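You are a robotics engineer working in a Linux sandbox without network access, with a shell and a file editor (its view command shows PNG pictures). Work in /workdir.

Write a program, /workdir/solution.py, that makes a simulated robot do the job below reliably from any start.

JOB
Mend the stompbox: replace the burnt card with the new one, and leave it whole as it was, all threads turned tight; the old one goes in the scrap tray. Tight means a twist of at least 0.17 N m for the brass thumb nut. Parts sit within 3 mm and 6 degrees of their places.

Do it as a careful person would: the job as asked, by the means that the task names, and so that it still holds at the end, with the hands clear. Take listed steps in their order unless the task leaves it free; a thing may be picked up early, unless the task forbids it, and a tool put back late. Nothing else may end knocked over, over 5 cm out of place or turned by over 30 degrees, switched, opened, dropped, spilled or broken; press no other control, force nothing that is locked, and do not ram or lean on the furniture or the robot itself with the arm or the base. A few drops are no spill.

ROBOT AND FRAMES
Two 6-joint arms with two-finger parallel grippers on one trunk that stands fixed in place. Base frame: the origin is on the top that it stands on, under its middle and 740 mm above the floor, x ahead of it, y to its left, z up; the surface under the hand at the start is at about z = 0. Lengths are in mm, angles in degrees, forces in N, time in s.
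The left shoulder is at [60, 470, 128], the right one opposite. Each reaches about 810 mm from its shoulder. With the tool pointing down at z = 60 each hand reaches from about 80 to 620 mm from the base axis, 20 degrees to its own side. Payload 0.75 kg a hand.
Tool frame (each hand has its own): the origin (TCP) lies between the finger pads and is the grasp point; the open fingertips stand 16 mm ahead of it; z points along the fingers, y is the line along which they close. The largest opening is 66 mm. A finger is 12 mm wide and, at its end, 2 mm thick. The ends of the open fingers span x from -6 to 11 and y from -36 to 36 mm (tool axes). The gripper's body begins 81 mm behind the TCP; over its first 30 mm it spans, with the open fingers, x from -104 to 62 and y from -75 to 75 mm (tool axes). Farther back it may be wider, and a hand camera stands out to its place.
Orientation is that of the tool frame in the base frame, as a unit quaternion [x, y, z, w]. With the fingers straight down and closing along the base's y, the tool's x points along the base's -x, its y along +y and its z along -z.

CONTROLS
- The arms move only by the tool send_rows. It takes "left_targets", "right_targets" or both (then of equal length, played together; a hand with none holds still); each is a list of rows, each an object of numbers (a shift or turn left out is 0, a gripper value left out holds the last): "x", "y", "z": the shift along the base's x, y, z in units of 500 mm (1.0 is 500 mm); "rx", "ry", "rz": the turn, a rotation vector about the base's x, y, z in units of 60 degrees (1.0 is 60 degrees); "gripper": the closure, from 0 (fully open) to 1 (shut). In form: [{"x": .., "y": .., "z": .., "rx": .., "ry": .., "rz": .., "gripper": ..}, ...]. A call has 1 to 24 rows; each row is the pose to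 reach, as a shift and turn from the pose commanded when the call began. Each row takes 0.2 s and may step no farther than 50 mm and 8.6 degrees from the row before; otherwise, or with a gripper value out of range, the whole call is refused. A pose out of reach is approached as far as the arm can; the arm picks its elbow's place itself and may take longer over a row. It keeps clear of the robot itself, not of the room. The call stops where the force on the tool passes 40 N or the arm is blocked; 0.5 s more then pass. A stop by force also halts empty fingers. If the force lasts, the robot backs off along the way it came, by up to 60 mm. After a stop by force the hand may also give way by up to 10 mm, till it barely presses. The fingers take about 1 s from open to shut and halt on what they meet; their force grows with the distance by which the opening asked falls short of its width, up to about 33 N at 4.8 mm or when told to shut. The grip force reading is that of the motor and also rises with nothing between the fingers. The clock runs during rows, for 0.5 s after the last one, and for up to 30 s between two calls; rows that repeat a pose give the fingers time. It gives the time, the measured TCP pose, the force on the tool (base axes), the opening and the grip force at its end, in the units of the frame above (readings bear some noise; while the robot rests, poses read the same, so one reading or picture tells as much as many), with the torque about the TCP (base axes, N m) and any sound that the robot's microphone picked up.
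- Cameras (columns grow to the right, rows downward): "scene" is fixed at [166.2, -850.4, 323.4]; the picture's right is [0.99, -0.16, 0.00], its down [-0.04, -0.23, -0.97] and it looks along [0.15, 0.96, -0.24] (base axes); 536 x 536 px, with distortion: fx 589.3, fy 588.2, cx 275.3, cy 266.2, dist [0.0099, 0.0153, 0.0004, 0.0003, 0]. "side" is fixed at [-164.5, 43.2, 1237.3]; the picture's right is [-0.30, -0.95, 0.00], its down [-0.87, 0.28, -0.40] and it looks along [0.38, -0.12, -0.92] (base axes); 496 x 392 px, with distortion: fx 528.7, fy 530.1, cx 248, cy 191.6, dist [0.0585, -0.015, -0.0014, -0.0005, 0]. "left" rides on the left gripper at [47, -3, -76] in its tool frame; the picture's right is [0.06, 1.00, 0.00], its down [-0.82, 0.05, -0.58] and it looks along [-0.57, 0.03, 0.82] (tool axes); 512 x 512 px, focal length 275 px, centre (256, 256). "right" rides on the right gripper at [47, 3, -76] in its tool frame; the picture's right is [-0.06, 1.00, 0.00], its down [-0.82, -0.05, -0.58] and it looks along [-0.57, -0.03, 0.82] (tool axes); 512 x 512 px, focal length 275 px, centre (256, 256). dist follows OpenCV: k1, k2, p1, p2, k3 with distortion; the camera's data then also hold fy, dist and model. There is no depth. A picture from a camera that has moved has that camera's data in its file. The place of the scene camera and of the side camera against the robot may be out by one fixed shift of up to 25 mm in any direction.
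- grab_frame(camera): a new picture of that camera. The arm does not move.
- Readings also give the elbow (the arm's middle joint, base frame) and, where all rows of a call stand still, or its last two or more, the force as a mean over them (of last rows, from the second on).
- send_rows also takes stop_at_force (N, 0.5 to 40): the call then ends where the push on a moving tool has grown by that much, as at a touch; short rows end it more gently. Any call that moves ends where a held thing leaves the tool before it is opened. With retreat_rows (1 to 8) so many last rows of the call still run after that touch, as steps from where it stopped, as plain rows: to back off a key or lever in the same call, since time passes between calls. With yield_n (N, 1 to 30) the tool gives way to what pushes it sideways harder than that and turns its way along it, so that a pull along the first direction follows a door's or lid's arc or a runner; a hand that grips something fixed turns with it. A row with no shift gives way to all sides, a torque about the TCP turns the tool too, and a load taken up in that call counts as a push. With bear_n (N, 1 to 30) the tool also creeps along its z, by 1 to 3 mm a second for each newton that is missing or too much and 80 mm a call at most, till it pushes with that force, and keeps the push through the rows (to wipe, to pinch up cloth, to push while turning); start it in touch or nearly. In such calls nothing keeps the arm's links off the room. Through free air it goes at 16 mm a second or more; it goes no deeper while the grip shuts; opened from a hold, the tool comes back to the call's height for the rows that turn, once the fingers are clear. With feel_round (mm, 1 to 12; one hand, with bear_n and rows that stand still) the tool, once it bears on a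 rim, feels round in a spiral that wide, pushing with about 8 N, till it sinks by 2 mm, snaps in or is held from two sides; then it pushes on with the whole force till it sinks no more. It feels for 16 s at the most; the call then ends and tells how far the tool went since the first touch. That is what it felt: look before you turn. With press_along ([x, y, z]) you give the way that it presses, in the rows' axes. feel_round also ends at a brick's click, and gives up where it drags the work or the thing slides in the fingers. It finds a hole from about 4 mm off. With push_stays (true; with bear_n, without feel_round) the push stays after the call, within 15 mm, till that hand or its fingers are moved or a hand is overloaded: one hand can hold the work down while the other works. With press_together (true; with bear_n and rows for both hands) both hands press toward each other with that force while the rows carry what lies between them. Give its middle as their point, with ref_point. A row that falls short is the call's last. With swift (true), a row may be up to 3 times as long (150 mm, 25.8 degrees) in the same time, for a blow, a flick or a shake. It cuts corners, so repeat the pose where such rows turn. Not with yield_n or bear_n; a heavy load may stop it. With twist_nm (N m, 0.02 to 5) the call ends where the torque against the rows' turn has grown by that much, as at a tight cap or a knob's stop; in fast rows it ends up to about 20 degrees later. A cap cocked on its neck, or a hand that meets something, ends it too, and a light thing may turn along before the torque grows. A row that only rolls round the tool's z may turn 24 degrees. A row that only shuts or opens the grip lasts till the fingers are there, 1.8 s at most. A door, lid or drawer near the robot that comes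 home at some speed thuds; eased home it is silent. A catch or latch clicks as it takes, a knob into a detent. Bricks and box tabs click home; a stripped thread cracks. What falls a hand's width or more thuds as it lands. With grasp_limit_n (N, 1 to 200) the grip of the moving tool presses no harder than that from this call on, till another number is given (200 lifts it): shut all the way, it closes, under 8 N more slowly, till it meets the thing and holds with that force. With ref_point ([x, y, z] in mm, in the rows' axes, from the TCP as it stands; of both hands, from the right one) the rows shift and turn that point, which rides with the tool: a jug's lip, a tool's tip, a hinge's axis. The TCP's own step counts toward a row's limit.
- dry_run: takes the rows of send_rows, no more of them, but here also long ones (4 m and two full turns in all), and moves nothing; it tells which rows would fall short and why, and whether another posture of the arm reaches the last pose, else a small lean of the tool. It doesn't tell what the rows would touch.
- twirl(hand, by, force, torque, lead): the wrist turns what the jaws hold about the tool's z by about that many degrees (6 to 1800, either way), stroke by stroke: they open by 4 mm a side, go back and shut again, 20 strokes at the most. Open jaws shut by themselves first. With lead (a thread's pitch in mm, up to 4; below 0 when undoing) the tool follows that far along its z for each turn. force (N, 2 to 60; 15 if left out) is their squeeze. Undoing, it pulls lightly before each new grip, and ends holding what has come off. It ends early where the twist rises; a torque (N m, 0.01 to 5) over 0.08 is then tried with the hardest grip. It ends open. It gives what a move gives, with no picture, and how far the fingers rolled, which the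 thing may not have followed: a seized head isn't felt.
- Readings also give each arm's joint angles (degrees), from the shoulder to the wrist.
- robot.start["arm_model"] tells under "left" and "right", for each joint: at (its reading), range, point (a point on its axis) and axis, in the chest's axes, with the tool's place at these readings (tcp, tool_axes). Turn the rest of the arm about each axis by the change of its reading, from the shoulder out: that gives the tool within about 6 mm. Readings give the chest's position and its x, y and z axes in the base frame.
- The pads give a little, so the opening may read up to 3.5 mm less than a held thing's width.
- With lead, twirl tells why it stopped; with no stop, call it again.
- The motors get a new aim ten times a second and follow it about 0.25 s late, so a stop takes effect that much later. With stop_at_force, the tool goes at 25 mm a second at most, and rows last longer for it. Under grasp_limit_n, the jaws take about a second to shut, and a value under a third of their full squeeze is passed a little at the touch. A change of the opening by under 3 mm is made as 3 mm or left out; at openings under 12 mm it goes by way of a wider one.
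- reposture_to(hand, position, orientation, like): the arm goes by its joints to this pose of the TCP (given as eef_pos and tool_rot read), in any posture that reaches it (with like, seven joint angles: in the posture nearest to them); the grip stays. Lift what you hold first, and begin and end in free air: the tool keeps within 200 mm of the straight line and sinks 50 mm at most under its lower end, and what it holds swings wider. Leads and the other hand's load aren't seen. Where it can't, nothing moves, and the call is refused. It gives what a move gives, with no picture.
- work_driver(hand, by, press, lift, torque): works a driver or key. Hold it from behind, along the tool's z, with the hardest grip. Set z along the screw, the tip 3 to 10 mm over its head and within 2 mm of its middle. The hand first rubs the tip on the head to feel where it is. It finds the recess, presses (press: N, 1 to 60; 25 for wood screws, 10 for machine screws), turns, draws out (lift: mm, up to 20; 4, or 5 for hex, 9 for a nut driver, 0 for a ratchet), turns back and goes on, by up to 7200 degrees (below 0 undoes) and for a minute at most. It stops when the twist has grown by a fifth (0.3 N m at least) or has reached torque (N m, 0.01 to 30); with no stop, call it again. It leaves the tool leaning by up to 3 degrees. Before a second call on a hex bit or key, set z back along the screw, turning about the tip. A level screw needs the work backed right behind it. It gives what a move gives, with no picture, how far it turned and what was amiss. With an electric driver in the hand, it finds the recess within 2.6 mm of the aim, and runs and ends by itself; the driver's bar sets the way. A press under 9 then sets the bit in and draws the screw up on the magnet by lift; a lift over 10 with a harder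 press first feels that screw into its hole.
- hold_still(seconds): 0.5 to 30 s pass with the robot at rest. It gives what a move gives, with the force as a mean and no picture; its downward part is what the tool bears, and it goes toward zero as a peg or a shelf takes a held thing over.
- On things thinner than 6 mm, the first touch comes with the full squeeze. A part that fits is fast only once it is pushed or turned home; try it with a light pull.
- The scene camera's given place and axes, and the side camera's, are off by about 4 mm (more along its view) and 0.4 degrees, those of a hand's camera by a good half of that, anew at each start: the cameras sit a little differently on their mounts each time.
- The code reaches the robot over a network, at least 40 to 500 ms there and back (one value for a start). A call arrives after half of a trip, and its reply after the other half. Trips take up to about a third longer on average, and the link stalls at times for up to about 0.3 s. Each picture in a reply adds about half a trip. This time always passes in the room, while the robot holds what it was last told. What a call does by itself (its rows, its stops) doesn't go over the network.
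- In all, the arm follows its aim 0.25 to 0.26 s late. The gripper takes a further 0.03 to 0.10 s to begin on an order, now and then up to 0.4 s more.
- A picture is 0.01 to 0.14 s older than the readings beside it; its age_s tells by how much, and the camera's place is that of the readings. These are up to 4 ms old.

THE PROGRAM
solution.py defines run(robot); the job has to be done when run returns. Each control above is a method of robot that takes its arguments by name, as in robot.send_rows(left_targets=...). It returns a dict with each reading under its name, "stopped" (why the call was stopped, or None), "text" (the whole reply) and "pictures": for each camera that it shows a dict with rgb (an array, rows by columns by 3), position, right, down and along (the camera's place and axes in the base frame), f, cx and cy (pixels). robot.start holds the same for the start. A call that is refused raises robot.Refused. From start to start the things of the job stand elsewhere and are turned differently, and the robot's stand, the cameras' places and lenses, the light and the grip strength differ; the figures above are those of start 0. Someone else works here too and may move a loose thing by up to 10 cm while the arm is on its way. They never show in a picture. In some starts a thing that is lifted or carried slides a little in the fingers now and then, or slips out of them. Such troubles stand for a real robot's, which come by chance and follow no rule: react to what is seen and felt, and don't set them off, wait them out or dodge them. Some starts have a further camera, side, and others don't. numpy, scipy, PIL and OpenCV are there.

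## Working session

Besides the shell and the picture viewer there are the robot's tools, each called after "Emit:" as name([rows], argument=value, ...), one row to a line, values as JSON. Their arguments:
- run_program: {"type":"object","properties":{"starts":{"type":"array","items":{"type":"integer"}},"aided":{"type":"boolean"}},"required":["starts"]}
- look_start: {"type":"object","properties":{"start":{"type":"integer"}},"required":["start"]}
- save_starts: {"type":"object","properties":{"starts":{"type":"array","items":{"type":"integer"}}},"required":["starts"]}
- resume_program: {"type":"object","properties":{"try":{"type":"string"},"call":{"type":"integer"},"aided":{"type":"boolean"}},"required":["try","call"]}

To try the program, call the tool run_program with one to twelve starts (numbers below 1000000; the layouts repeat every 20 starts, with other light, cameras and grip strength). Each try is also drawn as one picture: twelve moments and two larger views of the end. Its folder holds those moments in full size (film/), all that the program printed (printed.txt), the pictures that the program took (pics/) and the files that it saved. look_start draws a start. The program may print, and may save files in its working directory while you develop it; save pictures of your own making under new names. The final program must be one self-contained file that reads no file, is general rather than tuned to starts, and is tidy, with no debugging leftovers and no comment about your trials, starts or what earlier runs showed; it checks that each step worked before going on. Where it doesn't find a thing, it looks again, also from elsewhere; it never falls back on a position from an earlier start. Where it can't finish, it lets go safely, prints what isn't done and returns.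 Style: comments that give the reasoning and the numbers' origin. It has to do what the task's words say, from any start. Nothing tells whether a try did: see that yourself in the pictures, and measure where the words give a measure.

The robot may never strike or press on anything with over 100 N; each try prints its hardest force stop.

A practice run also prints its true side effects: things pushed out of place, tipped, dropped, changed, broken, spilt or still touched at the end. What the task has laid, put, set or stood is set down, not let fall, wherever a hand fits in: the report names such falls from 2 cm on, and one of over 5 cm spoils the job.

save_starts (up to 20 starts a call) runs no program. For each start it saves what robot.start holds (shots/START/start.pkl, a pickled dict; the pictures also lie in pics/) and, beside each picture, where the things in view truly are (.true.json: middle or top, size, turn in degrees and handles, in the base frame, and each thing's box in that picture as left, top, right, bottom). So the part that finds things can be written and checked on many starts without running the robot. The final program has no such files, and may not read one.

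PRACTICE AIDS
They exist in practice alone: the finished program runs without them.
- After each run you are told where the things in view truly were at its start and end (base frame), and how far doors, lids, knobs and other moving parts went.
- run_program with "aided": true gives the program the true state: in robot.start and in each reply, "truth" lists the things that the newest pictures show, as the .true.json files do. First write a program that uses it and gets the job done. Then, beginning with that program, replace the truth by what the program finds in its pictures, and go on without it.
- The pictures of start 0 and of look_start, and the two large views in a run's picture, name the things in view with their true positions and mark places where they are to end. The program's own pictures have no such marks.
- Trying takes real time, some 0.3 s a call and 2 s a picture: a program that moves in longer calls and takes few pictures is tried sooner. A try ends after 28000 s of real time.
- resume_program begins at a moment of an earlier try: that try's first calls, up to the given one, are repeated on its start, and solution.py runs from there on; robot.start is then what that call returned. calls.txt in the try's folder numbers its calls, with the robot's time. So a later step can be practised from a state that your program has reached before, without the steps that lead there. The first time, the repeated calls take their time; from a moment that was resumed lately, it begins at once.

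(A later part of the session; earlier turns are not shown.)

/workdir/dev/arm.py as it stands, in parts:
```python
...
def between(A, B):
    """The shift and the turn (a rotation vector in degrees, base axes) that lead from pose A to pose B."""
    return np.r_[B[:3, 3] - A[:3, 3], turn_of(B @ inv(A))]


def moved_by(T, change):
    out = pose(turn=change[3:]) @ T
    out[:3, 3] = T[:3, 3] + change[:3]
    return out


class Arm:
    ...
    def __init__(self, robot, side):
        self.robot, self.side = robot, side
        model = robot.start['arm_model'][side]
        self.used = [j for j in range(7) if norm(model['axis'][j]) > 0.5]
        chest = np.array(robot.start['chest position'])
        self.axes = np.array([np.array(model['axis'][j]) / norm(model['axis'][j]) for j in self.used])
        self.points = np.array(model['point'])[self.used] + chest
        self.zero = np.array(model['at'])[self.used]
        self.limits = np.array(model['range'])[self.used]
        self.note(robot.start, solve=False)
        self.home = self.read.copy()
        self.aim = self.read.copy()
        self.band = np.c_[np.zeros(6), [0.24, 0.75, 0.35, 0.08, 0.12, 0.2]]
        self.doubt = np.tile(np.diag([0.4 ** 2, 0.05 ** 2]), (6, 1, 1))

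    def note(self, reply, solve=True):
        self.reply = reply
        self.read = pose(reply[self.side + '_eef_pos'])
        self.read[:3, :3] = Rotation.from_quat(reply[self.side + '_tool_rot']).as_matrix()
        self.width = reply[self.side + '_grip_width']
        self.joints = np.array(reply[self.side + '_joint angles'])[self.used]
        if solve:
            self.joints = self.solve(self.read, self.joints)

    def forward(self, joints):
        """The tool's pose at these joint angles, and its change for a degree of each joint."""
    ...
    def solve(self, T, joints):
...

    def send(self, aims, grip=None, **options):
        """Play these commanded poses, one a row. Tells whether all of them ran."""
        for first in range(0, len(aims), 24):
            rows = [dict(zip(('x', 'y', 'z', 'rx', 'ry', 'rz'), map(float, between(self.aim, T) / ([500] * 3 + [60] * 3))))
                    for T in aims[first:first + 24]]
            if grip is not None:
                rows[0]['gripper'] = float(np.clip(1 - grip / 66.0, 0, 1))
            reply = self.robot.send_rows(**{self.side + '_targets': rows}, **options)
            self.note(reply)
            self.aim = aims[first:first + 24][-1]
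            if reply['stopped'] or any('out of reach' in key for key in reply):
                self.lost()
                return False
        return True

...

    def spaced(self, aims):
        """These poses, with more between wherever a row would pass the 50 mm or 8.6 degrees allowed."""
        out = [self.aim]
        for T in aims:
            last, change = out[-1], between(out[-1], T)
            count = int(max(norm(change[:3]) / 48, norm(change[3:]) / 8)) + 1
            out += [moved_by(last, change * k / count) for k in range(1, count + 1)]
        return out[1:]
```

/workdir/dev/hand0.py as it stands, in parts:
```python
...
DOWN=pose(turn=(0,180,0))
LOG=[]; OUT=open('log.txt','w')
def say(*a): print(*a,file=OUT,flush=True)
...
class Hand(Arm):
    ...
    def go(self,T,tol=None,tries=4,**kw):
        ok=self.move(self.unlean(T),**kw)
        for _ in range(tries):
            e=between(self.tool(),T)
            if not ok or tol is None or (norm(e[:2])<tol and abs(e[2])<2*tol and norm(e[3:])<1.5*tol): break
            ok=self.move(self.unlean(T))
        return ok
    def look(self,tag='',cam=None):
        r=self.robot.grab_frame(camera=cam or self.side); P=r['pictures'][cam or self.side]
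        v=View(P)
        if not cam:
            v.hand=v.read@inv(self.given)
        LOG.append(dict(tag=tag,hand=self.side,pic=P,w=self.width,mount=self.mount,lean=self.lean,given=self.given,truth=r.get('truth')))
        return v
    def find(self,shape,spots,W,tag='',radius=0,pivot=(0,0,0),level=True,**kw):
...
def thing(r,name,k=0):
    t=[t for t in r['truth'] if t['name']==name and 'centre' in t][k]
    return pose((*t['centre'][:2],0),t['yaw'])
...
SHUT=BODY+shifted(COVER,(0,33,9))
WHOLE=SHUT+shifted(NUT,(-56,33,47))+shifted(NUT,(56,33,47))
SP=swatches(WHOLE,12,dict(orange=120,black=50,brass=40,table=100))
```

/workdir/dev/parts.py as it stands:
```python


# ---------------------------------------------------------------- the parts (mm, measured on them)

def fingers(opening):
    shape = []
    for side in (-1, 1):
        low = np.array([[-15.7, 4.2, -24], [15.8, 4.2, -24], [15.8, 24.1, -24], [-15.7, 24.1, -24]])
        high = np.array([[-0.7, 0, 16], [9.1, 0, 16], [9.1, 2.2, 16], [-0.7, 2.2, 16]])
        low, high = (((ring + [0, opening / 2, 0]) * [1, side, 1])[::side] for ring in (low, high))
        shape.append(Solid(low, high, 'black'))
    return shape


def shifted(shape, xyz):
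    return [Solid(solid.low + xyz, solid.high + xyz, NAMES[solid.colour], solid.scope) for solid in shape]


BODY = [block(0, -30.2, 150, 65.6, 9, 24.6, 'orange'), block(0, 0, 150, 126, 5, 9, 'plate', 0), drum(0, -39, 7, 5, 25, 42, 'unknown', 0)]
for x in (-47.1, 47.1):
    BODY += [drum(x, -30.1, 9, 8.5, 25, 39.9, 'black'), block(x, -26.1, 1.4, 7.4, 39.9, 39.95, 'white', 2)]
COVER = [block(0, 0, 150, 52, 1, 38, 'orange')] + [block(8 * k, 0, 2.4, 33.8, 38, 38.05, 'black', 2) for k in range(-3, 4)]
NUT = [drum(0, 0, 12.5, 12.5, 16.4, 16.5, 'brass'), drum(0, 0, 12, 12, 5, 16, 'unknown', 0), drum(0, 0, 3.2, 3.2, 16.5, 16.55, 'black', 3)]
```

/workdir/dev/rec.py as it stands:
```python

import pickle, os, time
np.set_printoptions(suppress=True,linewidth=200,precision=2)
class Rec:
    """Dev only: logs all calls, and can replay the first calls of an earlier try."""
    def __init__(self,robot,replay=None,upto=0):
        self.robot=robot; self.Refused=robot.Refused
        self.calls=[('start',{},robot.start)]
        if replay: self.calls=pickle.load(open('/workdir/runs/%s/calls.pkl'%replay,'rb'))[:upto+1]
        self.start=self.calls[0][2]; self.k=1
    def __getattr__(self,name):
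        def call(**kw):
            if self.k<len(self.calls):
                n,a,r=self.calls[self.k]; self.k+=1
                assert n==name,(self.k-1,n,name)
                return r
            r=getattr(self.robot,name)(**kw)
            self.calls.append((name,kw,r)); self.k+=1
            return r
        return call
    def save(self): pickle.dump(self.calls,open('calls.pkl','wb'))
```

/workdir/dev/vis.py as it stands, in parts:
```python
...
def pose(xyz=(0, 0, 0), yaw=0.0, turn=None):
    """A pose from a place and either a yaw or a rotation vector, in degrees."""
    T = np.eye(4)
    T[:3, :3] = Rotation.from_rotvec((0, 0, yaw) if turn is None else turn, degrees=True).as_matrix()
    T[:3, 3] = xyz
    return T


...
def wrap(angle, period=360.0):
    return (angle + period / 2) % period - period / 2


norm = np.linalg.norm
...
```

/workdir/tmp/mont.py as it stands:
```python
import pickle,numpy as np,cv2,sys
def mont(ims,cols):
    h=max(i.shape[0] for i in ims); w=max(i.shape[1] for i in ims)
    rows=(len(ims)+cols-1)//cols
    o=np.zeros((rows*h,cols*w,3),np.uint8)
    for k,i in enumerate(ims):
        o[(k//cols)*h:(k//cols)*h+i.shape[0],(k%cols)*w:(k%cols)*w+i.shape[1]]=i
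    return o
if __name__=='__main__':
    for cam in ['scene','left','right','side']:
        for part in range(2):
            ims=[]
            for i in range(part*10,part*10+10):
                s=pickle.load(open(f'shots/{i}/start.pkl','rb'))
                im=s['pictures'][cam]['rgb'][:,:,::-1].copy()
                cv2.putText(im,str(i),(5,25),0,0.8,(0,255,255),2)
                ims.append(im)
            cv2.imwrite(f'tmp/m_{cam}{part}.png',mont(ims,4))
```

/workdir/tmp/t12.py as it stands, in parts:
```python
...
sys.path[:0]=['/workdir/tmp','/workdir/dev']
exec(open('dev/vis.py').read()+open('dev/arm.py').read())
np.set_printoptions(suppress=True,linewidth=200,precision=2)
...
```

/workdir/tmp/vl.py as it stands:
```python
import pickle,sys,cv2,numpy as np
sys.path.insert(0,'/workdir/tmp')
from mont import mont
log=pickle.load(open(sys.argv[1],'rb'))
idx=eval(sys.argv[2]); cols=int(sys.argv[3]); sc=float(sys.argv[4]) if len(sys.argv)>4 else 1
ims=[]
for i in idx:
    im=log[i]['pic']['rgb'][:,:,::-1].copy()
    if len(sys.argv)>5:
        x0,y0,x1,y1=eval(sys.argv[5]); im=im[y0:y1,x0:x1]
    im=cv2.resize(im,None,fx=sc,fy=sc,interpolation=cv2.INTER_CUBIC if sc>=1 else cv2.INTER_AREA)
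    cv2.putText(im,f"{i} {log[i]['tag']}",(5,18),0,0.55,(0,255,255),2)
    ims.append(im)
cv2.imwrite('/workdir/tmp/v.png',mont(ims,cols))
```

```bash
cd /workdir && cp dev/arm.py dev/arm_old.py && python3 - <<'EOF'
s=open('dev/arm.py').read()
a=s.index("        self.aim = self.read.copy()\n"); b=s.index("    def note(")
s=s[:a]+"""        self.learnt, self.doubt = np.zeros(6), np.full(6, 0.15 ** 2)
        self.aim = self.forward(self.joints + self.band(self.joints)[0])[0]
        self.note(robot.reposture_to(hand=side, position=self.aim[:3, 3].tolist(), like=robot.start[side + '_joint angles'],
                                     orientation=Rotation.from_matrix(self.aim[:3, :3]).as_quat().tolist()))

"""+s[b:]
a=s.index("    def send(")
s=s[:a]+'''    def band(self, joints):
        """Middle and half width of each joint's dead band; the shoulder's grow with the lever of the arm's weight."""
        lever = abs(np.degrees(self.forward(joints)[1][2, 1]))
        return (self.learnt + [0, -0.0028 * (lever - 50), -0.5, 0, 0, 0],
                np.array([0.17, 0.0016 * lever, 0.42, 0.13, 0.15, 0.22]))

    def send(self, aims, grips=(), **options):
        """Play these commanded poses, one a row, with openings by row number. Tells whether all of them ran."""
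        for first in range(0, len(aims), 24):
            rows = [dict(zip(('x', 'y', 'z', 'rx', 'ry', 'rz'), map(float, between(self.aim, T) / ([500] * 3 + [60] * 3))))
                    for T in aims[first:first + 24]]
            for k, opening in dict(grips).items():
                if first <= k < first + 24:
                    rows[k - first]['gripper'] = float(np.clip(1 - opening / 66.0, 0, 1))
            reply = self.robot.send_rows(**{self.side + '_targets': rows}, **options)
            self.note(reply)
            self.aim = aims[first:first + 24][-1]
            if reply['stopped'] or any('out of reach' in key for key in reply):
                self.aim = self.read.copy()
                return False
        return True

    def move(self, goal, step=30.0, grip=None, learn=True, **options):
        """Go straight to the goal, step mm a row at most."""
        change = between(self.read, goal)
        count = int(np.ceil(max(norm(change[:3]) / step, norm(change[3:]) / 6.0, 1)))
        start = joints = self.joints
        lead, aims = np.zeros(6), []
        for k in range(1, count + 1):
            before, joints = joints, self.solve(moved_by(self.read, change * k / count), joints)
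            middle, half = self.band(joints)
            lead = np.clip(lead + (joints - before) / 0.12, -1, 1)
            aims.append(self.forward(joints + middle + lead * half)[0])
        aims += [aims[-1]] * 2 + [self.forward(joints + middle)[0]]
        done = self.send(self.spaced(aims), {} if grip is None else {0: grip}, **options)
        self.doubt += 0.02 ** 2 + (0.002 * norm(joints - start)) ** 2
        if done and learn:
            gain = (np.abs(lead) == 1) * self.doubt / (self.doubt + 0.15 ** 2)
            self.learnt += gain * np.clip(joints - self.joints, -1, 1)
            self.doubt *= 1 - gain
        return done

'''+s[s.index("    def spaced("):]
open('dev/arm.py','w').write(s)
EOF
cat > dev/ex.py <<'EOF'
def roll(H,by,rise=0,rate=22,grips=(),hold=1,pre=0,**kw):
    n=int(np.ceil(abs(by)/rate))
    aims=[H.aim]*pre+[pose((0,0,rise*k/n))@H.aim@pose(yaw=by*k/n) for k in range(1,n+1)]
    return H.send(aims+[aims[-1]]*hold,grips,**kw)
def grip(H,w,**kw):
    return H.send([H.aim],{0:w},**kw)
def rep(H,tag,names=('stompbox','brass thumb nut')):
    r=H.reply; s=H.side
    say(H.robot.k-1,tag,r['stopped'] or '',H.read[:3,3],'f',r[s+'_ft_force'],'tq %.2f'%(np.array(r[s+'_torque'])@H.read[:3,2]),'w',H.width,r[s+'_finger_force'],'q6 %.1f'%H.joints[5],'lag %.2f'%(H.solve(H.aim,H.joints)-H.joints)[5],{k:v for k,v in r.items() if not k.startswith(('left_','right_','chest','left joints','right joints')) and k not in('t','text','stopped','truth','pictures')} or '',' '.join('%d,%d,%d/%d/%d'%(*t['centre'],t['yaw'],t['tilt']) for t in r.get('truth',[]) if t['name'] in names and 'centre' in t))
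EOF
cat > dev/e10.py <<'EOF'
def run(robot):
  robot=Rec(robot)
  try:
    L=Hand(robot,'left'); R=Hand(robot,'right')
    W=thing(robot.start,'stompbox')
    R.go(pose((250,-330,200))@DOWN)
    def at(x,y,z,a=90): return W@pose((x,y,z),a)@DOWN
    L.go(at(0,20,130)); W=L.find(WHOLE,SP,W,'box',24,(0,20,40))
    L.go(at(-56,33,100),grip=36); W=L.find(WHOLE,SP,W,'box',12,(0,20,40))
    L.go(at(-56,33,86),tol=0.6); W=L.find(WHOLE,SP,W,'over nut',0,(0,20,40))
    L.go(at(-56,33,71.5),tol=0.6,step=10); W=L.find(WHOLE,SP,W,'at nut',0,(0,20,40))
    rep(L,'at')
    roll(L,L.joints[5]+150); rep(L,'preroll')
    for k in range(14):
        roll(L,-300,pre=1,grips={0:0}); rep(L,'turn %d'%k); L.look('turned %d'%k)
        roll(L,300,pre=1,grips={0:36}); rep(L,'back')
  finally:
    pickle.dump(LOG,open('log.pkl','wb')); robot.save()
EOF
cat dev/vis.py dev/arm.py dev/parts.py dev/hand0.py dev/rec.py dev/ex.py dev/e10.py > solution.py
```

```text
(no output)
```

Emit:
run_program(starts=[9], aided=true)

```text
start 9: the program ran to its end; ended at 137 s after 58 calls; force stops 0; side effects: none; picture: runs/013_start9/film.png
truly, at the start (base frame, mm): stompbox middle [239.0, 29.0, 29.0], turned -125.0 degrees; stompbox cover middle [266.0, 10.0, 28.0], turned -125.0 degrees; new card middle [360.0, 213.0, 22.0], turned -87.0 degrees; brass thumb nut middle [299.0, 55.0, 55.0], turned -125.0 degrees; brass thumb nut middle [234.0, -36.0, 55.0], turned -125.0 degrees; scrap tray top [360.0, -227.0, 4.0], turned -89.0 degrees; spares board middle [348.0, 212.0, 8.0], turned -87.0 degrees; scrap tray middle [360.0, -227.0, 13.0], turned -89.0 degrees; stompbox leaflet middle [649.0, -9.0, 133.0], turned -93.0 degrees; red synth plug middle [320.0, 455.0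, 7.0], turned -90.0 degrees; blue synth plug middle [320.0, -456.0, 7.0], turned -90.0 degrees; red synth plug middle [320.0, 480.0, 7.0], turned -90.0 degrees; blue synth plug middle [320.0, -481.0, 7.0], turned -90.0 degrees; red synth lead middle [436.0, 468.0, 2.0]; blue synth lead middle [436.0, -468.0, 2.0]; yellow synth plug middle [320.0, 502.0, 7.0], turned -90.0 degrees
truly, at the end (base frame, mm): stompbox middle [239.0, 29.0, 29.0], turned -126.0 degrees; stompbox cover middle [266.0, 9.0, 28.0], turned -126.0 degrees; new card middle [360.0, 213.0, 22.0], turned -87.0 degrees; brass thumb nut middle [299.0, 55.0, 61.0], turned 104.0 degrees; brass thumb nut middle [234.0, -36.0, 55.0], turned -126.0 degrees; scrap tray top [360.0, -227.0, 4.0], turned -89.0 degrees; spares board middle [348.0, 212.0, 8.0], turned -87.0 degrees; scrap tray middle [360.0, -227.0, 13.0], turned -89.0 degrees; blue synth plug middle [320.0, -456.0, 7.0], turned -90.0 degrees; blue synth plug middle [320.0, -481.0, 7.0], turned -90.0 degrees; green synth plug middle [320.0, -502.0, 7.0], turned -90.0 degrees; green synth plug middle [320.0, -527.0, 7.0], turned -90.0 degrees; white synth plug middle [320.0, -548.0, 7.0], turned -90.0 degrees; blue synth lead middle [436.0, -468.0, 2.0]; white synth plug middle [320.0, -573.0, 7.0], turned -90.0 degrees; green synth lead middle [436.0, -514.0, 2.0]
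```

```bash
cd /workdir && cat runs/013_start9/log.txt | cut -c1-250; python3 tmp/vl.py runs/013_start9/log.pkl "[3,4,6,8,10,11,12,13,14,15,16,17]" 4 1.0 "(120,120,380,330)"
```

```text
left mount [ 47.14   0.95 -75.41] 0.6774193548387096
right mount [ 45.03   4.24 -75.6 ] 0.6888111888111889
box share 0.77 622 W [232.09  26.13   2.44] -124.10 tilt 0.0 lean [ 3.36 -3.06  0.  ] tool in part [ -6.45  22.93 126.67]
box share 0.70 470 W [235.16  23.96   3.1 ] -123.69 tilt 0.0 lean [ 3.78 -2.97 -0.01] tool in part [-55.47  31.59 100.1 ]
over nut share 0.70 447 W [234.96  23.68   3.07] -123.47 tilt 0.0 lean [ 3.89 -2.75 -0.02] tool in part [-55.27  32.95  85.55]
at nut share 0.67 423 W [235.12  23.44   3.13] -123.38 tilt 0.0 lean [ 3.85 -2.89 -0.02] tool in part [-55.66  33.66  71.87]
15 at  [293.6  51.7  75. ] f [1.5, -2.7, -1.1] tq -0.02 w 36.0 0.1 q6 23.8 lag 0.04  239,29,29/-125/0 299,55,55/-125/0 234,-36,55/-125/0
16 preroll  [293.9  51.4  75.1] f [1.1, -1.4, -0.4] tq -0.07 w 36.0 0.1 q6 -149.9 lag 0.01  239,29,29/-125/0 299,55,55/-125/0 234,-36,55/-125/0
17 turn 0  [293.7  51.6  75.7] f [-2.6, 2.8, -0.4] tq 0.13 w 23.8 32.6 q6 149.5 lag 0.60  239,29,29/-125/0 299,55,56/173/0 234,-36,55/-125/0
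19 back  [293.9  51.6  75.7] f [0.7, -1.1, -0.2] tq -0.05 w 35.8 0.0 q6 -149.7 lag -0.21  239,29,29/-125/0 299,55,56/173/0 234,-36,55/-125/0
20 turn 1  [293.9  51.5  76.5] f [0.2, -0.8, -0.3] tq 0.09 w 23.8 32.8 q6 149.6 lag 0.52  239,29,29/-125/0 299,55,57/112/0 234,-36,55/-125/0
22 back  [294.2  51.4  76.5] f [2.1, -4.0, 0.4] tq -0.08 w 35.6 0.1 q6 -149.4 lag -0.47  239,29,29/-125/0 299,55,57/112/0 234,-36,55/-125/0
23 turn 2  [293.9  51.3  77.3] f [0.0, 1.7, 0.3] tq 0.11 w 23.4 32.8 q6 150.0 lag 0.14  239,29,29/-126/0 299,55,58/49/0 234,-36,55/-126/0
25 back  [293.5  51.9  77.2] f [-2.1, 3.0, -0.9] tq -0.11 w 36.4 0.0 q6 -149.5 lag -0.40  239,29,29/-126/0 299,55,58/49/0 234,-36,55/-126/0
26 turn 3  [294.   51.9  77.7] f [-2.7, 4.8, -0.2] tq 0.15 w 23.2 32.7 q6 149.9 lag 0.28  239,29,29/-126/0 299,55,59/-13/0 234,-36,55/-126/0
28 back  [294.2  50.7  77.6] f [1.6, -3.4, 1.9] tq -0.11 w 36.4 0.0 q6 -149.6 lag -0.31  239,29,29/-126/0 299,55,59/-13/0 234,-36,55/-126/0
29 turn 4  [293.7  51.2  78.1] f [-1.3, 1.4, 1.1] tq 0.14 w 23.2 33.3 q6 149.7 lag 0.48  239,29,29/-126/0 299,55,60/-75/0 234,-36,55/-126/0
31 back  [293.5  50.7  78. ] f [0.0, -1.2, 0.9] tq -0.11 w 36.4 0.0 q6 -149.7 lag -0.22  239,29,29/-126/0 299,55,60/-74/0 234,-36,55/-126/0
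32 turn 5  [294.   51.9  78.8] f [1.3, -1.7, 6.1] tq 0.13 w 23.2 33.4 q6 150.0 lag 0.10  239,29,29/-126/0 299,55,60/-135/0 234,-36,55/-126/0
34 back  [294.   51.4  78.6] f [-0.4, 1.8, 0.9] tq -0.09 w 36.4 0.0 q6 -149.6 lag -0.25  239,29,29/-126/0 299,55,60/-135/0 234,-36,55/-126/0
35 turn 6  [293.9  51.1  78.8] f [2.5, -3.4, 5.1] tq 0.15 w 23.2 32.8 q6 149.4 lag 0.75  239,29,29/-126/0 299,55,61/164/0 234,-36,55/-126/0
37 back  [293.9  51.3  78.5] f [0.0, -1.9, 2.2] tq -0.03 w 36.4 0.0 q6 -149.1 lag -0.75  239,29,29/-126/0 299,55,61/164/0 234,-36,55/-126/0
38 turn 7  [294.2  51.8  78.9] f [-1.7, 2.1, 0.4] tq 0.13 w 23.2 33.1 q6 149.9 lag 0.28  239,29,29/-126/0 299,55,62/104/1 234,-36,55/-126/0
40 back  [294.7  50.8  78.3] f [2.4, -4.4, 1.9] tq -0.08 w 36.4 0.0 q6 -149.7 lag -0.14  239,29,29/-126/0 299,55,61/105/0 234,-36,55/-126/0
41 turn 8  [293.6  51.2  78.1] f [0.2, 0.1, 0.9] tq 0.07 w 23.2 32.8 q6 149.7 lag 0.42  239,29,29/-126/0 299,55,61/44/0 234,-36,55/-126/0
43 back  [293.5  50.9  78. ] f [-1.0, 1.2, 0.2] tq -0.08 w 36.4 0.0 q6 -149.5 lag -0.36  239,29,29/-126/0 299,55,61/44/0 234,-36,55/-126/0
44 turn 9  [293.8  51.1  78. ] f [0.6, -1.9, 0.3] tq 0.05 w 23.2 32.9 q6 149.8 lag 0.35  239,29,29/-126/0 299,55,61/-15/1 234,-36,55/-126/0
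46 back  [293.9  51.4  77.8] f [-1.1, 1.2, 0.6] tq -0.09 w 36.4 0.0 q6 -149.3 lag -0.62  239,29,29/-126/0 299,55,61/-15/0 234,-36,55/-126/0
47 turn 10  [293.5  50.9  77.8] f [-0.7, 2.0, -0.2] tq 0.09 w 23.2 33.3 q6 149.7 lag 0.39  239,29,29/-126/0 299,55,61/-76/0 234,-36,55/-126/0
49 back  [293.2  51.   77.7] f [-2.4, 3.0, 0.0] tq -0.08 w 36.4 0.1 q6 -149.9 lag 0.02  239,29,29/-126/0 299,55,61/-76/0 234,-36,55/-126/0
50 turn 11  [293.6  50.9  77.7] f [-3.9, 6.1, -0.5] tq 0.03 w 23.2 33.0 q6 149.9 lag 0.24  239,29,29/-126/0 299,55,62/-135/0 234,-36,55/-126/0
52 back  [293.4  52.   77.7] f [-2.0, 3.5, -0.4] tq -0.09 w 36.4 0.1 q6 -149.4 lag -0.47  239,29,29/-126/0 299,55,61/-135/0 234,-36,55/-126/0
53 turn 12  [294.4  51.5  77.8] f [0.1, -1.6, 2.5] tq 0.11 w 23.2 33.3 q6 149.6 lag 0.54  239,29,29/-126/0 299,55,61/164/1 234,-36,55/-126/0
55 back  [294.1  51.6  77.5] f [-1.7, 3.3, -0.2] tq -0.11 w 36.4 0.1 q6 -149.5 lag -0.41  239,29,29/-126/0 299,55,61/164/0 234,-36,55/-126/0
56 turn 13  [294.3  51.5  77.6] f [3.0, -2.2, 1.0] tq 0.07 w 23.2 32.9 q6 149.7 lag 0.43  239,29,29/-126/0 299,55,61/104/0 234,-36,55/-126/0
58 back  [293.9  51.5  77.5] f [-1.1, 1.3, -0.1] tq -0.06 w 36.4 0.0 q6 -149.7 lag -0.23  239,29,29/-126/0 299,55,61/104/0 234,-36,55/-126/0
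```

View /workdir/tmp/v.png

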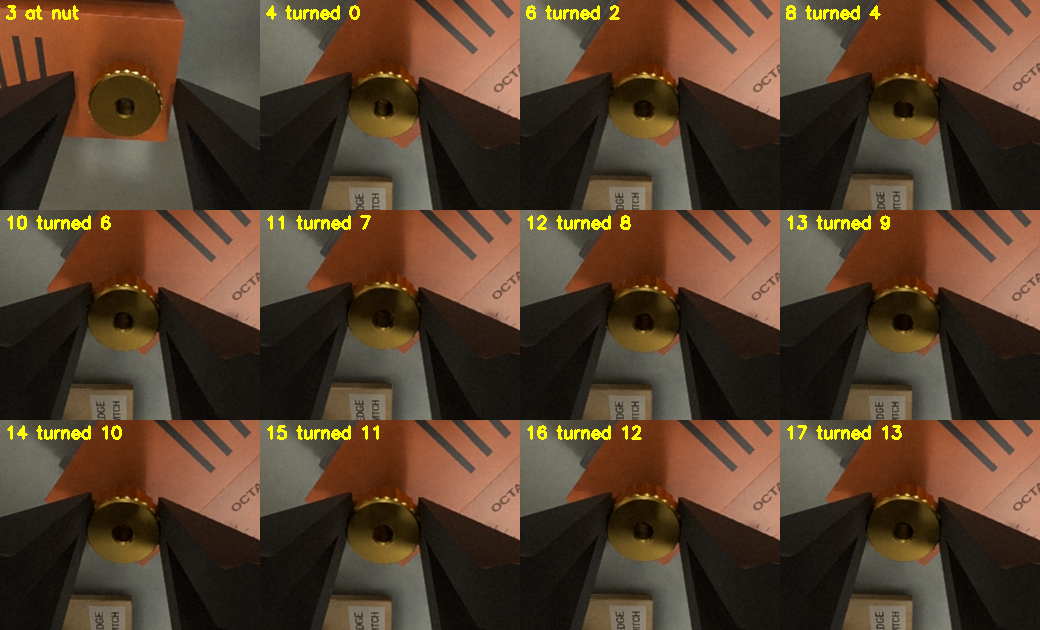

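```bash
cd /workdir && cat >> dev/ex.py <<'EOF'
def up(H,dz,**kw):
    return H.move(pose((0,0,dz))@H.read,**kw)
def lower(H,z,tag='lower'):
    T=H.read.copy(); T[2,3]=z+3
    H.move(T,step=15)
    for k in range(8):
        T[2,3]-=2
        H.move(T,learn=False); rep(H,tag)
        if H.read[2,3]>T[2,3]+1.5: break
def unscrew(H,W,x,a):
    def at(x,y,z,a=90): return W@pose((x,y,z),a)@DOWN
    H.go(at(x,33,100,a),grip=36); W=H.find(SHUT,SP,W,'box',12,(0,20,40))
    H.go(at(x,33,86,a),tol=0.6); W=H.find(SHUT,SP,W,'over nut',0,(0,20,40))
    H.go(at(x,33,71.5,a),tol=0.6,step=10); W=H.find(SHUT,SP,W,'at nut',0,(0,20,40))
    rep(H,'at')
    roll(H,H.joints[5]+150)
    for k in range(8):
        if k: roll(H,300,pre=1,grips={0:36})
        roll(H,-300,pre=1,grips={0:0}); rep(H,'turn %d'%k)
    return W
def park_nut(H,xy):
    z=H.read[2,3]
    up(H,20,step=5); rep(H,'lifted'); H.look('lifted')
    up(H,30)
    H.go(pose((*xy,120),90*np.sign(xy[1]))@DOWN); H.look('carried')
    H.go(pose((*xy,45),90*np.sign(xy[1]))@DOWN); 
    lower(H,z-53-3); H.look('down')
    grip(H,40); H.look('open'); up(H,30); H.look('above'); up(H,60); H.look('above2'); rep(H,'done')
EOF
cat > dev/e11.py <<'EOF'
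def run(robot):
  robot=Rec(robot,'013_start9',39)
  try:
    L=Hand(robot,'left'); R=Hand(robot,'right')
    W=thing(robot.start,'stompbox')
    R.go(pose((250,-330,200))@DOWN)
    def at(x,y,z,a=90): return W@pose((x,y,z),a)@DOWN
    L.go(at(0,20,130)); W=L.find(WHOLE,SP,W,'box',24,(0,20,40))
    L.go(at(-56,33,100),grip=36); W=L.find(WHOLE,SP,W,'box',12,(0,20,40))
    L.go(at(-56,33,86),tol=0.6); W=L.find(WHOLE,SP,W,'over nut',0,(0,20,40))
    L.go(at(-56,33,71.5),tol=0.6,step=10); W=L.find(WHOLE,SP,W,'at nut',0,(0,20,40))
    roll(L,L.joints[5]+150)
    for k in range(8):
        if k: roll(L,300,pre=1,grips={0:36})
        roll(L,-300,pre=1,grips={0:0}); L.look('turned %d'%k)
    roll(L,130); rep(L,'rolled back')
    park_nut(L,(130,180))
  finally:
    pickle.dump(LOG,open('log.pkl','wb')); robot.save()
EOF
sed -i 's/roll(L,130); rep(L,.rolled back.)/pass/' dev/e11.py
python3 - <<'EOF'
s=open('/workdir/dev/ex.py').read()
s=s.replace("    up(H,30)\n    H.go(pose((*xy,120)","    up(H,30); roll(H,H.joints[5]-40)\n    H.go(pose((*xy,120)").replace(",90*np.sign(xy[1]))@DOWN","  )@DOWN")
open('/workdir/dev/ex.py','w').write(s)
s=open('/workdir/dev/e11.py').read()
s=s.replace("""    park_nut(L,(130,180))
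""","""    park_nut(L,(130,180))
    L.go(pose((200,300,200))@DOWN,grip=66)
    WL=W
    R.go(at(0,20,130)); W=R.find(WHOLE,SP,W,'box',24,(0,20,40))
    W=unscrew(R,W,56,90)
    park_nut(R,(130,-180))
    R.go(pose((200,-300,200))@DOWN,grip=66)
    W=WL
    L.go(at(0,33,120)); W=L.find(SHUT,SP,W,'box',24,(0,20,40))
    for a in (0,180,135,90):
        L.go(at(0,33,110,a)); W=L.find(SHUT,SP,W,'box',12,(0,20,40))
    say('end',robot.k-1)
""")
open('/workdir/dev/e11.py','w').write(s)
EOF
cat dev/vis.py dev/arm.py dev/parts.py dev/hand0.py dev/rec.py dev/ex.py dev/e11.py > solution.py; grep -n "39\b" runs/013_start9/calls.txt | head -3
```

```text
39:39 83.1 s grab_frame
```

Emit:
resume_program(try="013_start9", call=39, aided=true)

```text
start 9: the program ran to its end; ended at 212 s after 72 calls; force stops 1, the hardest at 40 N; side effects: none; picture: runs/014_start9/film.png
truly, at the start (base frame, mm): stompbox middle [239.0, 29.0, 29.0], turned -125.0 degrees; stompbox cover middle [266.0, 10.0, 28.0], turned -125.0 degrees; new card middle [360.0, 213.0, 22.0], turned -87.0 degrees; brass thumb nut middle [299.0, 55.0, 55.0], turned -125.0 degrees; brass thumb nut middle [234.0, -36.0, 55.0], turned -125.0 degrees; scrap tray top [360.0, -227.0, 4.0], turned -89.0 degrees; spares board middle [348.0, 212.0, 8.0], turned -87.0 degrees; scrap tray middle [360.0, -227.0, 13.0], turned -89.0 degrees; stompbox leaflet middle [649.0, -9.0, 133.0], turned -93.0 degrees; red synth plug middle [320.0, 455.0, 7.0], turned -90.0 degrees; blue synth plug middle [320.0, -456.0, 7.0], turned -90.0 degrees; red synth plug middle [320.0, 480.0, 7.0], turned -90.0 degrees; blue synth plug middle [320.0, -481.0, 7.0], turned -90.0 degrees; red synth lead middle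 [436.0, 468.0, 2.0]; blue synth lead middle [436.0, -468.0, 2.0]; yellow synth plug middle [320.0, 502.0, 7.0], turned -90.0 degrees
truly, at the end (base frame, mm): stompbox middle [241.0, 25.0, 29.0], turned -124.0 degrees; stompbox cover middle [268.0, 8.0, 28.0], turned -124.0 degrees; new card middle [360.0, 213.0, 22.0], turned -87.0 degrees; brass thumb nut middle [136.0, 183.0, 9.0], turned 12.0 degrees; brass thumb nut middle [254.0, -30.0, 59.0], turned 122.0 degrees; scrap tray top [360.0, -227.0, 4.0], turned -89.0 degrees; spares board middle [348.0, 212.0, 8.0], turned -87.0 degrees; scrap tray middle [360.0, -227.0, 13.0], turned -89.0 degrees; stompbox leaflet middle [649.0, -9.0, 133.0], turned -93.0 degrees; red synth plug middle [320.0, 455.0, 7.0], turned -90.0 degrees; blue synth plug middle [320.0, -456.0, 7.0], turned -90.0 degrees
```

```bash
cd /workdir && tail -n +7 runs/014_start9/log.txt | cut -c1-250; python3 -c "
import pickle
l=pickle.load(open('runs/014_start9/log.pkl','rb')); print([(i,e['tag']) for i,e in enumerate(l)])"; python3 tmp/vl.py runs/014_start9/log.pkl "[12,13,14,15,16,17,-4,-3,-2]" 3 0.8
```

```text
40 lifted  [294.3  52.5  98.7] f [2.0, -2.7, -1.0] tq 0.04 w 23.2 33.1 q6 149.9 lag 0.16  239,29,29/-126/0 299,55,81/104/1 234,-36,55/-126/0
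48 lower  [129.5 179.3  25.2] f [-0.8, 1.8, 1.2] tq -0.01 w 23.2 32.5 q6 69.8 lag 0.30  239,29,29/-126/0 136,184,9/11/2 234,-36,55/-126/0
49 lower  [129.2 178.8  24.9] f [-0.7, 3.6, 5.9] tq 0.06 w 23.2 33.0 q6 70.0 lag 0.11  239,29,29/-126/0 136,183,9/11/2 234,-36,55/-126/0
56 done  [130.7 179.5 112.7] f [2.3, -1.6, -1.1] tq 0.13 w 40.3 0.0 q6 72.3 lag 0.06  239,29,29/-126/0 136,183,9/12/0 234,-36,55/-126/0
box share 0.69 501 W [244.12  20.     0.17] -124.40 tilt 0.0 lean [ 2.39 -0.3   0.  ] tool in part [  1.12  10.83 129.82]
box share 0.75 462 W [242.71  20.22   0.61] -124.22 tilt 0.0 lean [ 2.13 -0.3   0.  ] tool in part [ 56.3   31.35 100.26]
over nut share 0.75 442 W [242.51  20.44   0.62] -124.16 tilt 0.0 lean [ 2.05 -0.34  0.  ] tool in part [55.95 32.51 86.  ]
at nut share 0.73 417 W [242.36  20.5    0.43] -124.12 tilt 0.0 lean [ 2.03 -0.37  0.  ] tool in part [55.8  33.07 71.6 ]
68 at  [238.8 -44.1  72.2] f [0.8, 2.0, -0.1] tq 0.05 w 36.0 0.1 q6 101.8 lag 0.01  239,29,29/-126/0 136,183,9/12/0 234,-36,55/-126/0
70 turn 0  [239.2 -45.7  73.6] f [1.8, 4.9, 3.5] tq 0.10 w 23.2 33.3 q6 -123.3 lag -1.63  239,27,29/-126/0 136,183,9/12/0 233,-37,56/175/0
72 turn 1  [242.7 -47.6  70.5] f [2.9, 6.4, 1.4] tq 0.15 w 23.2 33.0 q6 -123.7 lag -1.21  240,25,29/-125/0 136,183,9/12/0 235,-40,57/115/0
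74 turn 2  [247.7 -48.   69.7] f [4.6, 8.5, 0.9] tq 0.08 w 23.2 32.3 q6 -123.4 lag -1.59  241,25,29/-123/0 136,183,9/12/0 238,-40,58/54/0
76 turn 3  [249.2 -48.1  69.9] f [5.9, 7.2, 0.6] tq 0.10 w 22.9 33.0 q6 -123.2 lag -1.79  242,25,29/-123/0 136,183,9/12/0 239,-40,59/-18/0
78 turn 4  [247.4 -48.3  69.2] f [4.7, 7.9, 0.8] tq 0.11 w 23.2 32.7 q6 -123.2 lag -1.72  242,25,29/-123/0 136,183,9/12/0 238,-40,59/-96/0
80 turn 5  [248.7 -47.5  69.8] f [6.8, 9.3, 0.3] tq 0.08 w 23.0 33.0 q6 -123.6 lag -1.39  242,25,29/-123/0 136,183,9/12/0 239,-40,60/-168/0
82 turn 6  [245.3 -48.1  70.6] f [4.7, 6.8, 3.0] tq 0.15 w 23.4 33.1 q6 -123.1 lag -1.81  241,25,29/-124/0 136,183,9/12/0 237,-40,61/119/0
84 turn 7  [247.1 -47.   70.2] f [5.6, 8.3, 0.0] tq 0.08 w 23.2 33.4 q6 -123.6 lag -1.32  241,25,29/-124/0 136,183,9/12/0 237,-39,62/55/3
85 lifted  [252.  -44.3 100.5] f [-0.5, -0.9, -2.0] tq -0.08 w 23.2 32.6 q6 -122.5 lag -1.11  241,25,29/-124/0 136,183,9/12/0 242,-37,92/54/2
93 lower stopped in row 4 (right hand): the force on the tool passed its limit at 40 N (the readings are from after the stop); the commanded pose is now the measured one [256.8 -35.4  63.8] f [-0.9, -2.9, 0.0] tq 0.03 w 23.0 32.9 q6 -174.0 lag 0.00 {
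100 done  [260.6 -29.3 158.3] f [0.4, 1.2, 0.3] tq 0.00 w 40.1 0.1 q6 -175.3 lag -0.36 {'stops so far': '1, the hardest at 40 N'} 241,25,29/-124/0 136,183,9/12/0 254,-30,59/122/50
box share 0.63 373 W [237.    21.98   1.33] -121.79 tilt 0.0 lean [ 3.98 -3.59  0.  ] tool in part [-54.43  15.69 132.65]
box share 0.58 356 W [237.63  20.77   1.46] -121.87 tilt 0.0 lean [ 3.5  -3.87  0.03] tool in part [-47.36  29.6  133.28]
box share 0.57 356 W [237.74  20.64   1.43] -121.86 tilt 0.0 lean [ 3.42 -3.94  0.03] tool in part [-47.38  29.61 133.33]
box share 0.55 337 W [237.66  20.88   1.35] -121.89 tilt 0.0 lean [ 3.44 -3.97  0.03] tool in part [-47.34  29.75 133.43]
box share 0.56 344 W [236.55  21.68   1.92] -121.68 tilt 0.0 lean [ 3.71 -3.44  0.01] tool in part [-47.13  31.39 132.88]
end 111
[(0, 'box'), (1, 'box'), (2, 'over nut'), (3, 'at nut'), (4, 'turned 0'), (5, 'turned 1'), (6, 'turned 2'), (7, 'turned 3'), (8, 'turned 4'), (9, 'turned 5'), (10, 'turned 6'), (11, 'turned 7'), (12, 'lifted'), (13, 'carried'), (14, 'down'), (15, 'open'), (16, 'above'), (17, 'above2'), (18, 'box'), (19, 'box'), (20, 'over nut'), (21, 'at nut'), (22, 'lifted'), (23, 'carried'), (24, 'down'), (25, 'open'), (26, 'above'), (27, 'above2'), (28, 'box'), (29, 'box'), (30, 'box'), (31, 'box'), (32, 'box')]
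```

View /workdir/tmp/v.png

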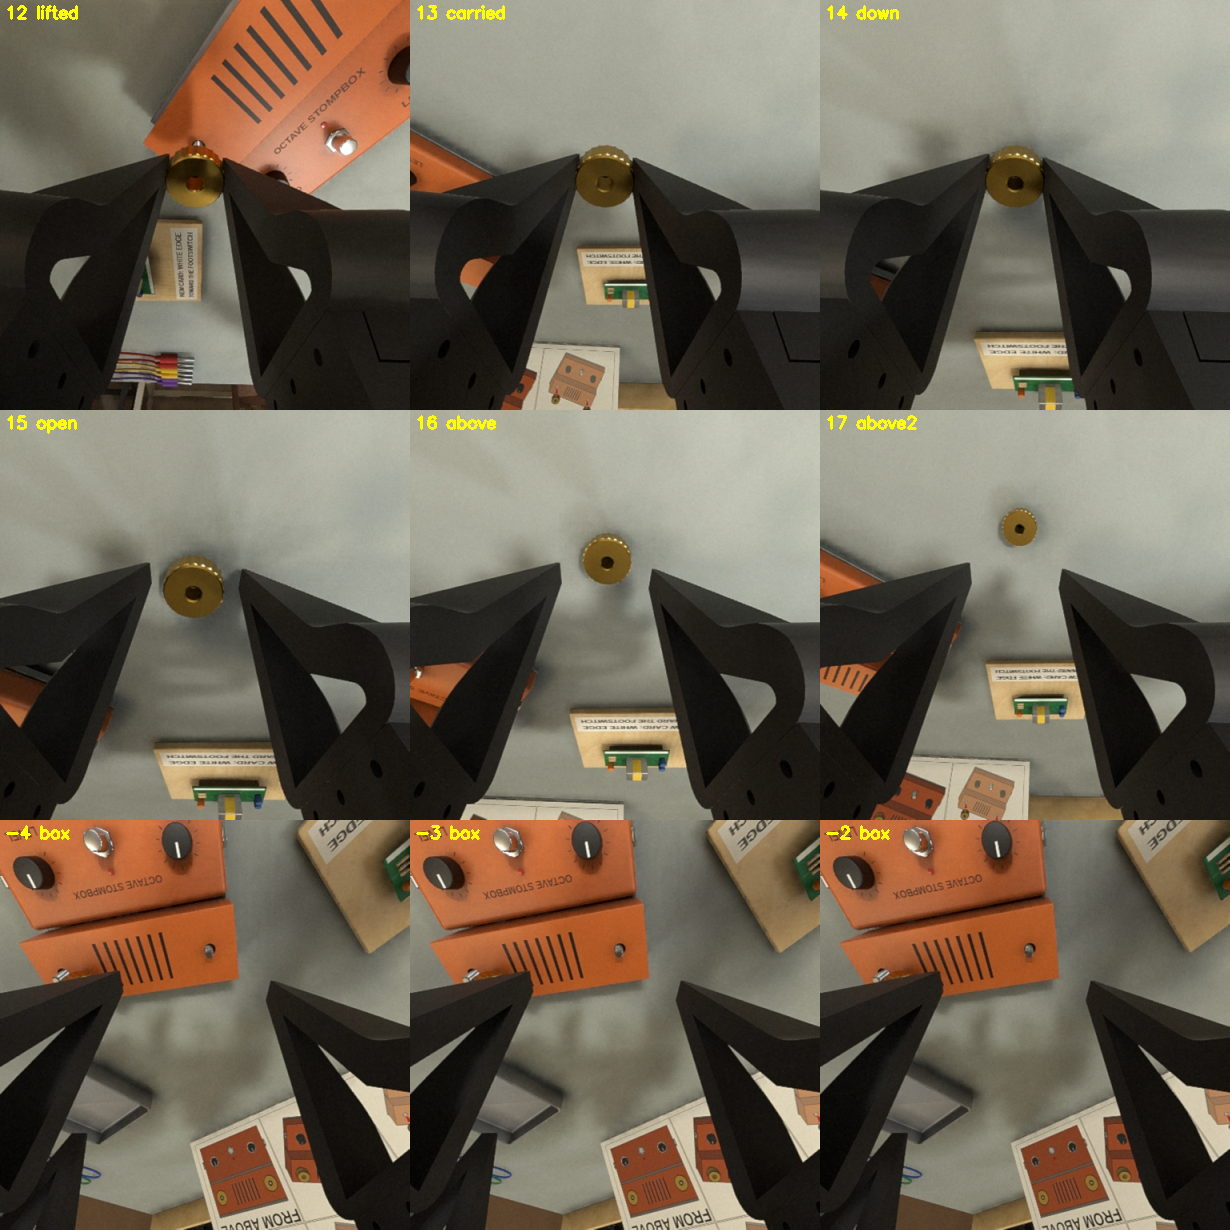

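```bash
cd /workdir && cat > tmp/calls.py <<'EOF'
import pickle,sys,numpy as np
c=pickle.load(open(f'runs/{sys.argv[1]}/calls.pkl','rb'))
for i in eval(sys.argv[2]):
    n,kw,r=c[i]
    if n=='grab_frame': continue
    s='left' if 'left_targets' in kw or kw.get('hand')=='left' else 'right'
    rows=kw.get(s+'_targets',[{}]); row=rows[-1]
    print(i,n[:4],s[0],len(rows),np.round(np.array([row.get(k,0) for k in ('x','y','z','rx','ry','rz')])*([500]*3+[60]*3)).tolist(),r['t'],r[s+'_eef_pos'],r[s+'_joint angles'],r[s+'_grip_width'],{k:v for k,v in r.items() if not k.startswith(('left_','right_','chest','stops so')) and k not in('t','text','stopped','truth','pictures')})
EOF
python3 tmp/calls.py 014_start9 "list(range(67,73))+list(range(85,93))+list(range(101,108))" | cut -c1-420
```

```text
67 send r 4 [-0.0, -0.0, 0.0, -0.0, 0.0, -0.0] 118.9 [238.8, -44.1, 72.2] [67.5, 26.0, 0.0, 83.4, -0.6, 72.4, 101.8] 36.0 {"right joints allow a turn about the tool's z of": [70.0, -270.0]}
69 send r 13 [0.0, 0.0, 0.0, -1.0, 1.0, 108.0] 120.5 [238.1, -44.4, 72.4] [67.3, 26.0, 0.0, 83.3, -0.1, 72.6, 175.0] 36.0 {'right hand out of reach, approached as far as the arm can': 'row 4 (row 4: joint 6 at its end (1 is at the shoulder); short by 2.0 mm and 10.0 degrees)', "right joints allow a turn about the tool's z of": [0.0, -350.0]}
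70 send r 16 [0.0, 0.0, 0.0, -1.0, -2.0, -60.0] 124.5 [239.2, -45.7, 73.6] [67.8, 26.7, 0.0, 82.1, -1.7, 74.5, -123.4] 23.2 {"right joints allow a turn about the tool's z of": [290.0, -50.0]}
71 send r 16 [0.0, 0.0, 0.0, 1.0, 2.0, 60.0] 129.0 [243.6, -45.5, 68.9] [66.7, 26.7, 0.0, 83.0, -0.1, 72.6, 175.2] 36.4 {"right joints allow a turn about the tool's z of": [0.0, -350.0]}
72 send r 16 [0.0, 0.0, 0.0, -1.0, -2.0, -60.0] 133.0 [242.7, -47.6, 70.5] [67.3, 26.9, 0.0, 82.3, -1.7, 74.3, -123.6] 23.2 {"right joints allow a turn about the tool's z of": [290.0, -50.0]}
85 send r 7 [11.0, -0.0, 30.0, -0.0, -2.0, -1.0] 188.9 [252.0, -44.3, 100.5] [67.0, 25.8, 0.0, 78.2, -3.2, 78.4, -122.6] 23.2 {"right joints allow a turn about the tool's z of": [290.0, -50.0]}
87 send r 4 [4.0, 1.0, 39.0, 0.0, -1.0, -1.0] 190.5 [258.4, -43.7, 140.3] [67.0, 24.4, 0.0, 72.7, -4.7, 84.7, -121.7] 23.2 {"right joints allow a turn about the tool's z of": [290.0, -50.0]}
88 send r 9 [0.0, 0.0, 0.0, -7.0, 5.0, 161.0] 191.7 [256.2, -40.4, 137.0] [67.0, 24.4, 0.0, 73.2, -3.7, 83.3, -174.9] 23.2 {'right hand out of reach, approached as far as the arm can': 'row 3 (row 3: joint 6 at its end (1 is at the shoulder); short by 2.0 mm and 7.0 degrees)', "right joints allow a turn about the tool's z of": [350.0, 0.0]}
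89 send r 23 [-125.0, -138.0, -13.0, -2.0, 5.0, 118.0] 192.5 [255.6, -40.9, 137.8] [67.0, 24.2, 0.0, 73.6, -3.6, 83.1, -175.2] 23.2 {'right hand out of reach, approached as far as the arm can': 'row 1 (row 1: joint 6 at its end (1 is at the shoulder); short by 13.0 mm and 6.0 degrees)', "right joints allow a turn about the tool's z of": [350.0, 0.0]}
91 send r 23 [-124.0, -137.0, -89.0, -2.0, 5.0, 117.0] 193.5 [254.4, -41.7, 138.1] [67.1, 23.8, 0.0, 74.1, -3.6, 82.9, -175.4] 23.2 {'right hand out of reach, approached as far as the arm can': 'row 1 (row 1: joint 6 at its end (1 is at the shoulder); short by 11.0 mm and 6.0 degrees)', "right joints allow a turn about the tool's z of": [350.0, 0.0]}
92 send r 12 [2.0, 3.0, -111.0, 1.0, -1.0, -0.0] 196.5 [256.6, -36.2, 63.6] [67.3, 25.3, 0.0, 86.5, -4.4, 63.8, -174.0] 23.0 {"right joints allow a turn about the tool's z of": [350.0, 0.0]}
101 send r 23 [-60.0, -268.0, 38.0, -10.0, 1.0, 117.0] 204.3 [260.9, -29.8, 158.4] [67.0, 20.8, 0.0, 75.0, -3.8, 77.5, -175.3] 66.1 {'right hand out of reach, approached as far as the arm can': 'row 1 (row 1: joint 6 at its end (1 is at the shoulder); short by 14.0 mm and 6.0 degrees)', "right joints allow a turn about the tool's z of": [350.0, 0.0]}
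102 send l 14 [63.0, -296.0, -69.0, -2.0, -3.0, -33.0] 206.9 [278.9, 60.3, 134.2] [60.6, 21.9, 0.0, 77.9, 3.1, 79.8, 31.1] 66.1 {'left hand out of reach, approached as far as the arm can': 'row 10 (row 10: the arm would meet the other arm; short by 6.0 mm and 1.0 degrees)', "left joints allow a turn about the tool's z of": [200.0, -140.0]}
104 send l 19 [-12.0, -58.0, -10.0, -7.0, -6.0, -93.0] 208.6 [287.3, 45.8, 134.8] [60.3, 24.1, 0.0, 74.2, 3.6, 79.7, 14.3] 66.1 {'left hand out of reach, approached as far as the arm can': 'row 4 (row 4: the arm would meet the other arm; short by 3.0 mm and 5.0 degrees)', "left joints allow a turn about the tool's z of": [190.0, -160.0]}
106 send l 21 [-20.0, -45.0, -11.0, 3.0, 9.0, 103.0] 209.7 [287.5, 45.7, 134.8] [60.3, 24.2, 0.0, 74.1, 3.6, 79.7, 14.1] 66.1 {'left hand out of reach, approached as far as the arm can': 'row 1 (row 1: the arm would meet the other arm; short by 9.0 mm and 6.0 degrees)', "left joints allow a turn about the tool's z of": [190.0, -160.0]}
```

```bash
cd /workdir && python3 - <<'EOF'
s=open('dev/arm.py').read()
a=s.index("    def move("); b=s.index("        aims += [aims[-1]] * 2")
s=s[:a]+'''    def move(self, goal, step=30.0, grip=None, learn=True, **options):
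        """Go straight to the goal, step mm a row at most; the wrist rolls the way that its stops allow."""
        start, end = self.joints, self.solve(goal, self.joints)
        roll = np.r_[np.zeros(5), wrap(end[5]) - start[5]]
        change = between(self.read, self.forward(np.r_[end[:5], start[5]])[0])
        count = int(np.ceil(max(norm(change[:3]) / step, (norm(change[3:]) + abs(roll[5])) / 7.0, 1)))
        joints, lead, aims = start, np.zeros(6), []
        for k in range(1, count + 1):
            before = joints
            joints = self.solve(moved_by(self.read, change * k / count), np.r_[joints[:5], start[5]]) + roll * k / count
            middle, half = self.band(joints)
            lead = np.clip(lead + (joints - before) / 0.12, -1, 1)
            aims.append(self.forward(joints + middle + lead * half)[0])
'''+s[b:]
s=s.replace("        self.home = self.read.copy()\n","        self.home = self.read.copy()\n        self.sense = np.sign(self.axes[5] @ self.home[:3, 2])\n")
open('dev/arm.py','w').write(s)
s=open('dev/ex.py').read()
s=s.replace("roll(H,H.joints[5]+150)","roll(H,150-H.sense*H.joints[5])").replace("; roll(H,H.joints[5]-40)","")
open('dev/ex.py','w').write(s)
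s=open('dev/hand0.py').read()
s=s.replace("        return ok\n","        if not ok: raise RuntimeError(self.reply['text'][-400:])\n        return ok\n")
open('dev/hand0.py','w').write(s)
EOF
cat > dev/e11.py <<'EOF'
def run(robot):
  robot=Rec(robot)
  try:
    L=Hand(robot,'left'); R=Hand(robot,'right')
    W=thing(robot.start,'stompbox')
    R.go(pose((250,-330,200))@DOWN)
    def at(x,y,z,a=90): return W@pose((x,y,z),a)@DOWN
    L.go(at(0,20,130)); W=L.find(WHOLE,SP,W,'box',24,(0,20,40))
    W=unscrew(L,W,-56,90)
    park_nut(L,(130,180))
    L.go(pose((200,300,200))@DOWN,grip=66)
    WL=W
    R.go(at(0,20,130)); W=R.find(WHOLE,SP,W,'box',24,(0,20,40))
    W=unscrew(R,W,56,90)
    park_nut(R,(130,-180))
    R.go(pose((200,-300,200))@DOWN,grip=66)
    W=WL
    L.go(at(0,33,120)); W=L.find(SHUT,SP,W,'box',24,(0,20,40))
    for a in (90,135,180):
        L.go(at(0,33,110,a)); W=L.find(SHUT,SP,W,'box',12,(0,20,40))
    say('end',robot.k-1)
    ###
  finally:
    pickle.dump(LOG,open('log.pkl','wb')); robot.save()
EOF
cat dev/vis.py dev/arm.py dev/parts.py dev/hand0.py dev/rec.py dev/ex.py dev/e11.py > solution.py
```

```text
(no output)
```

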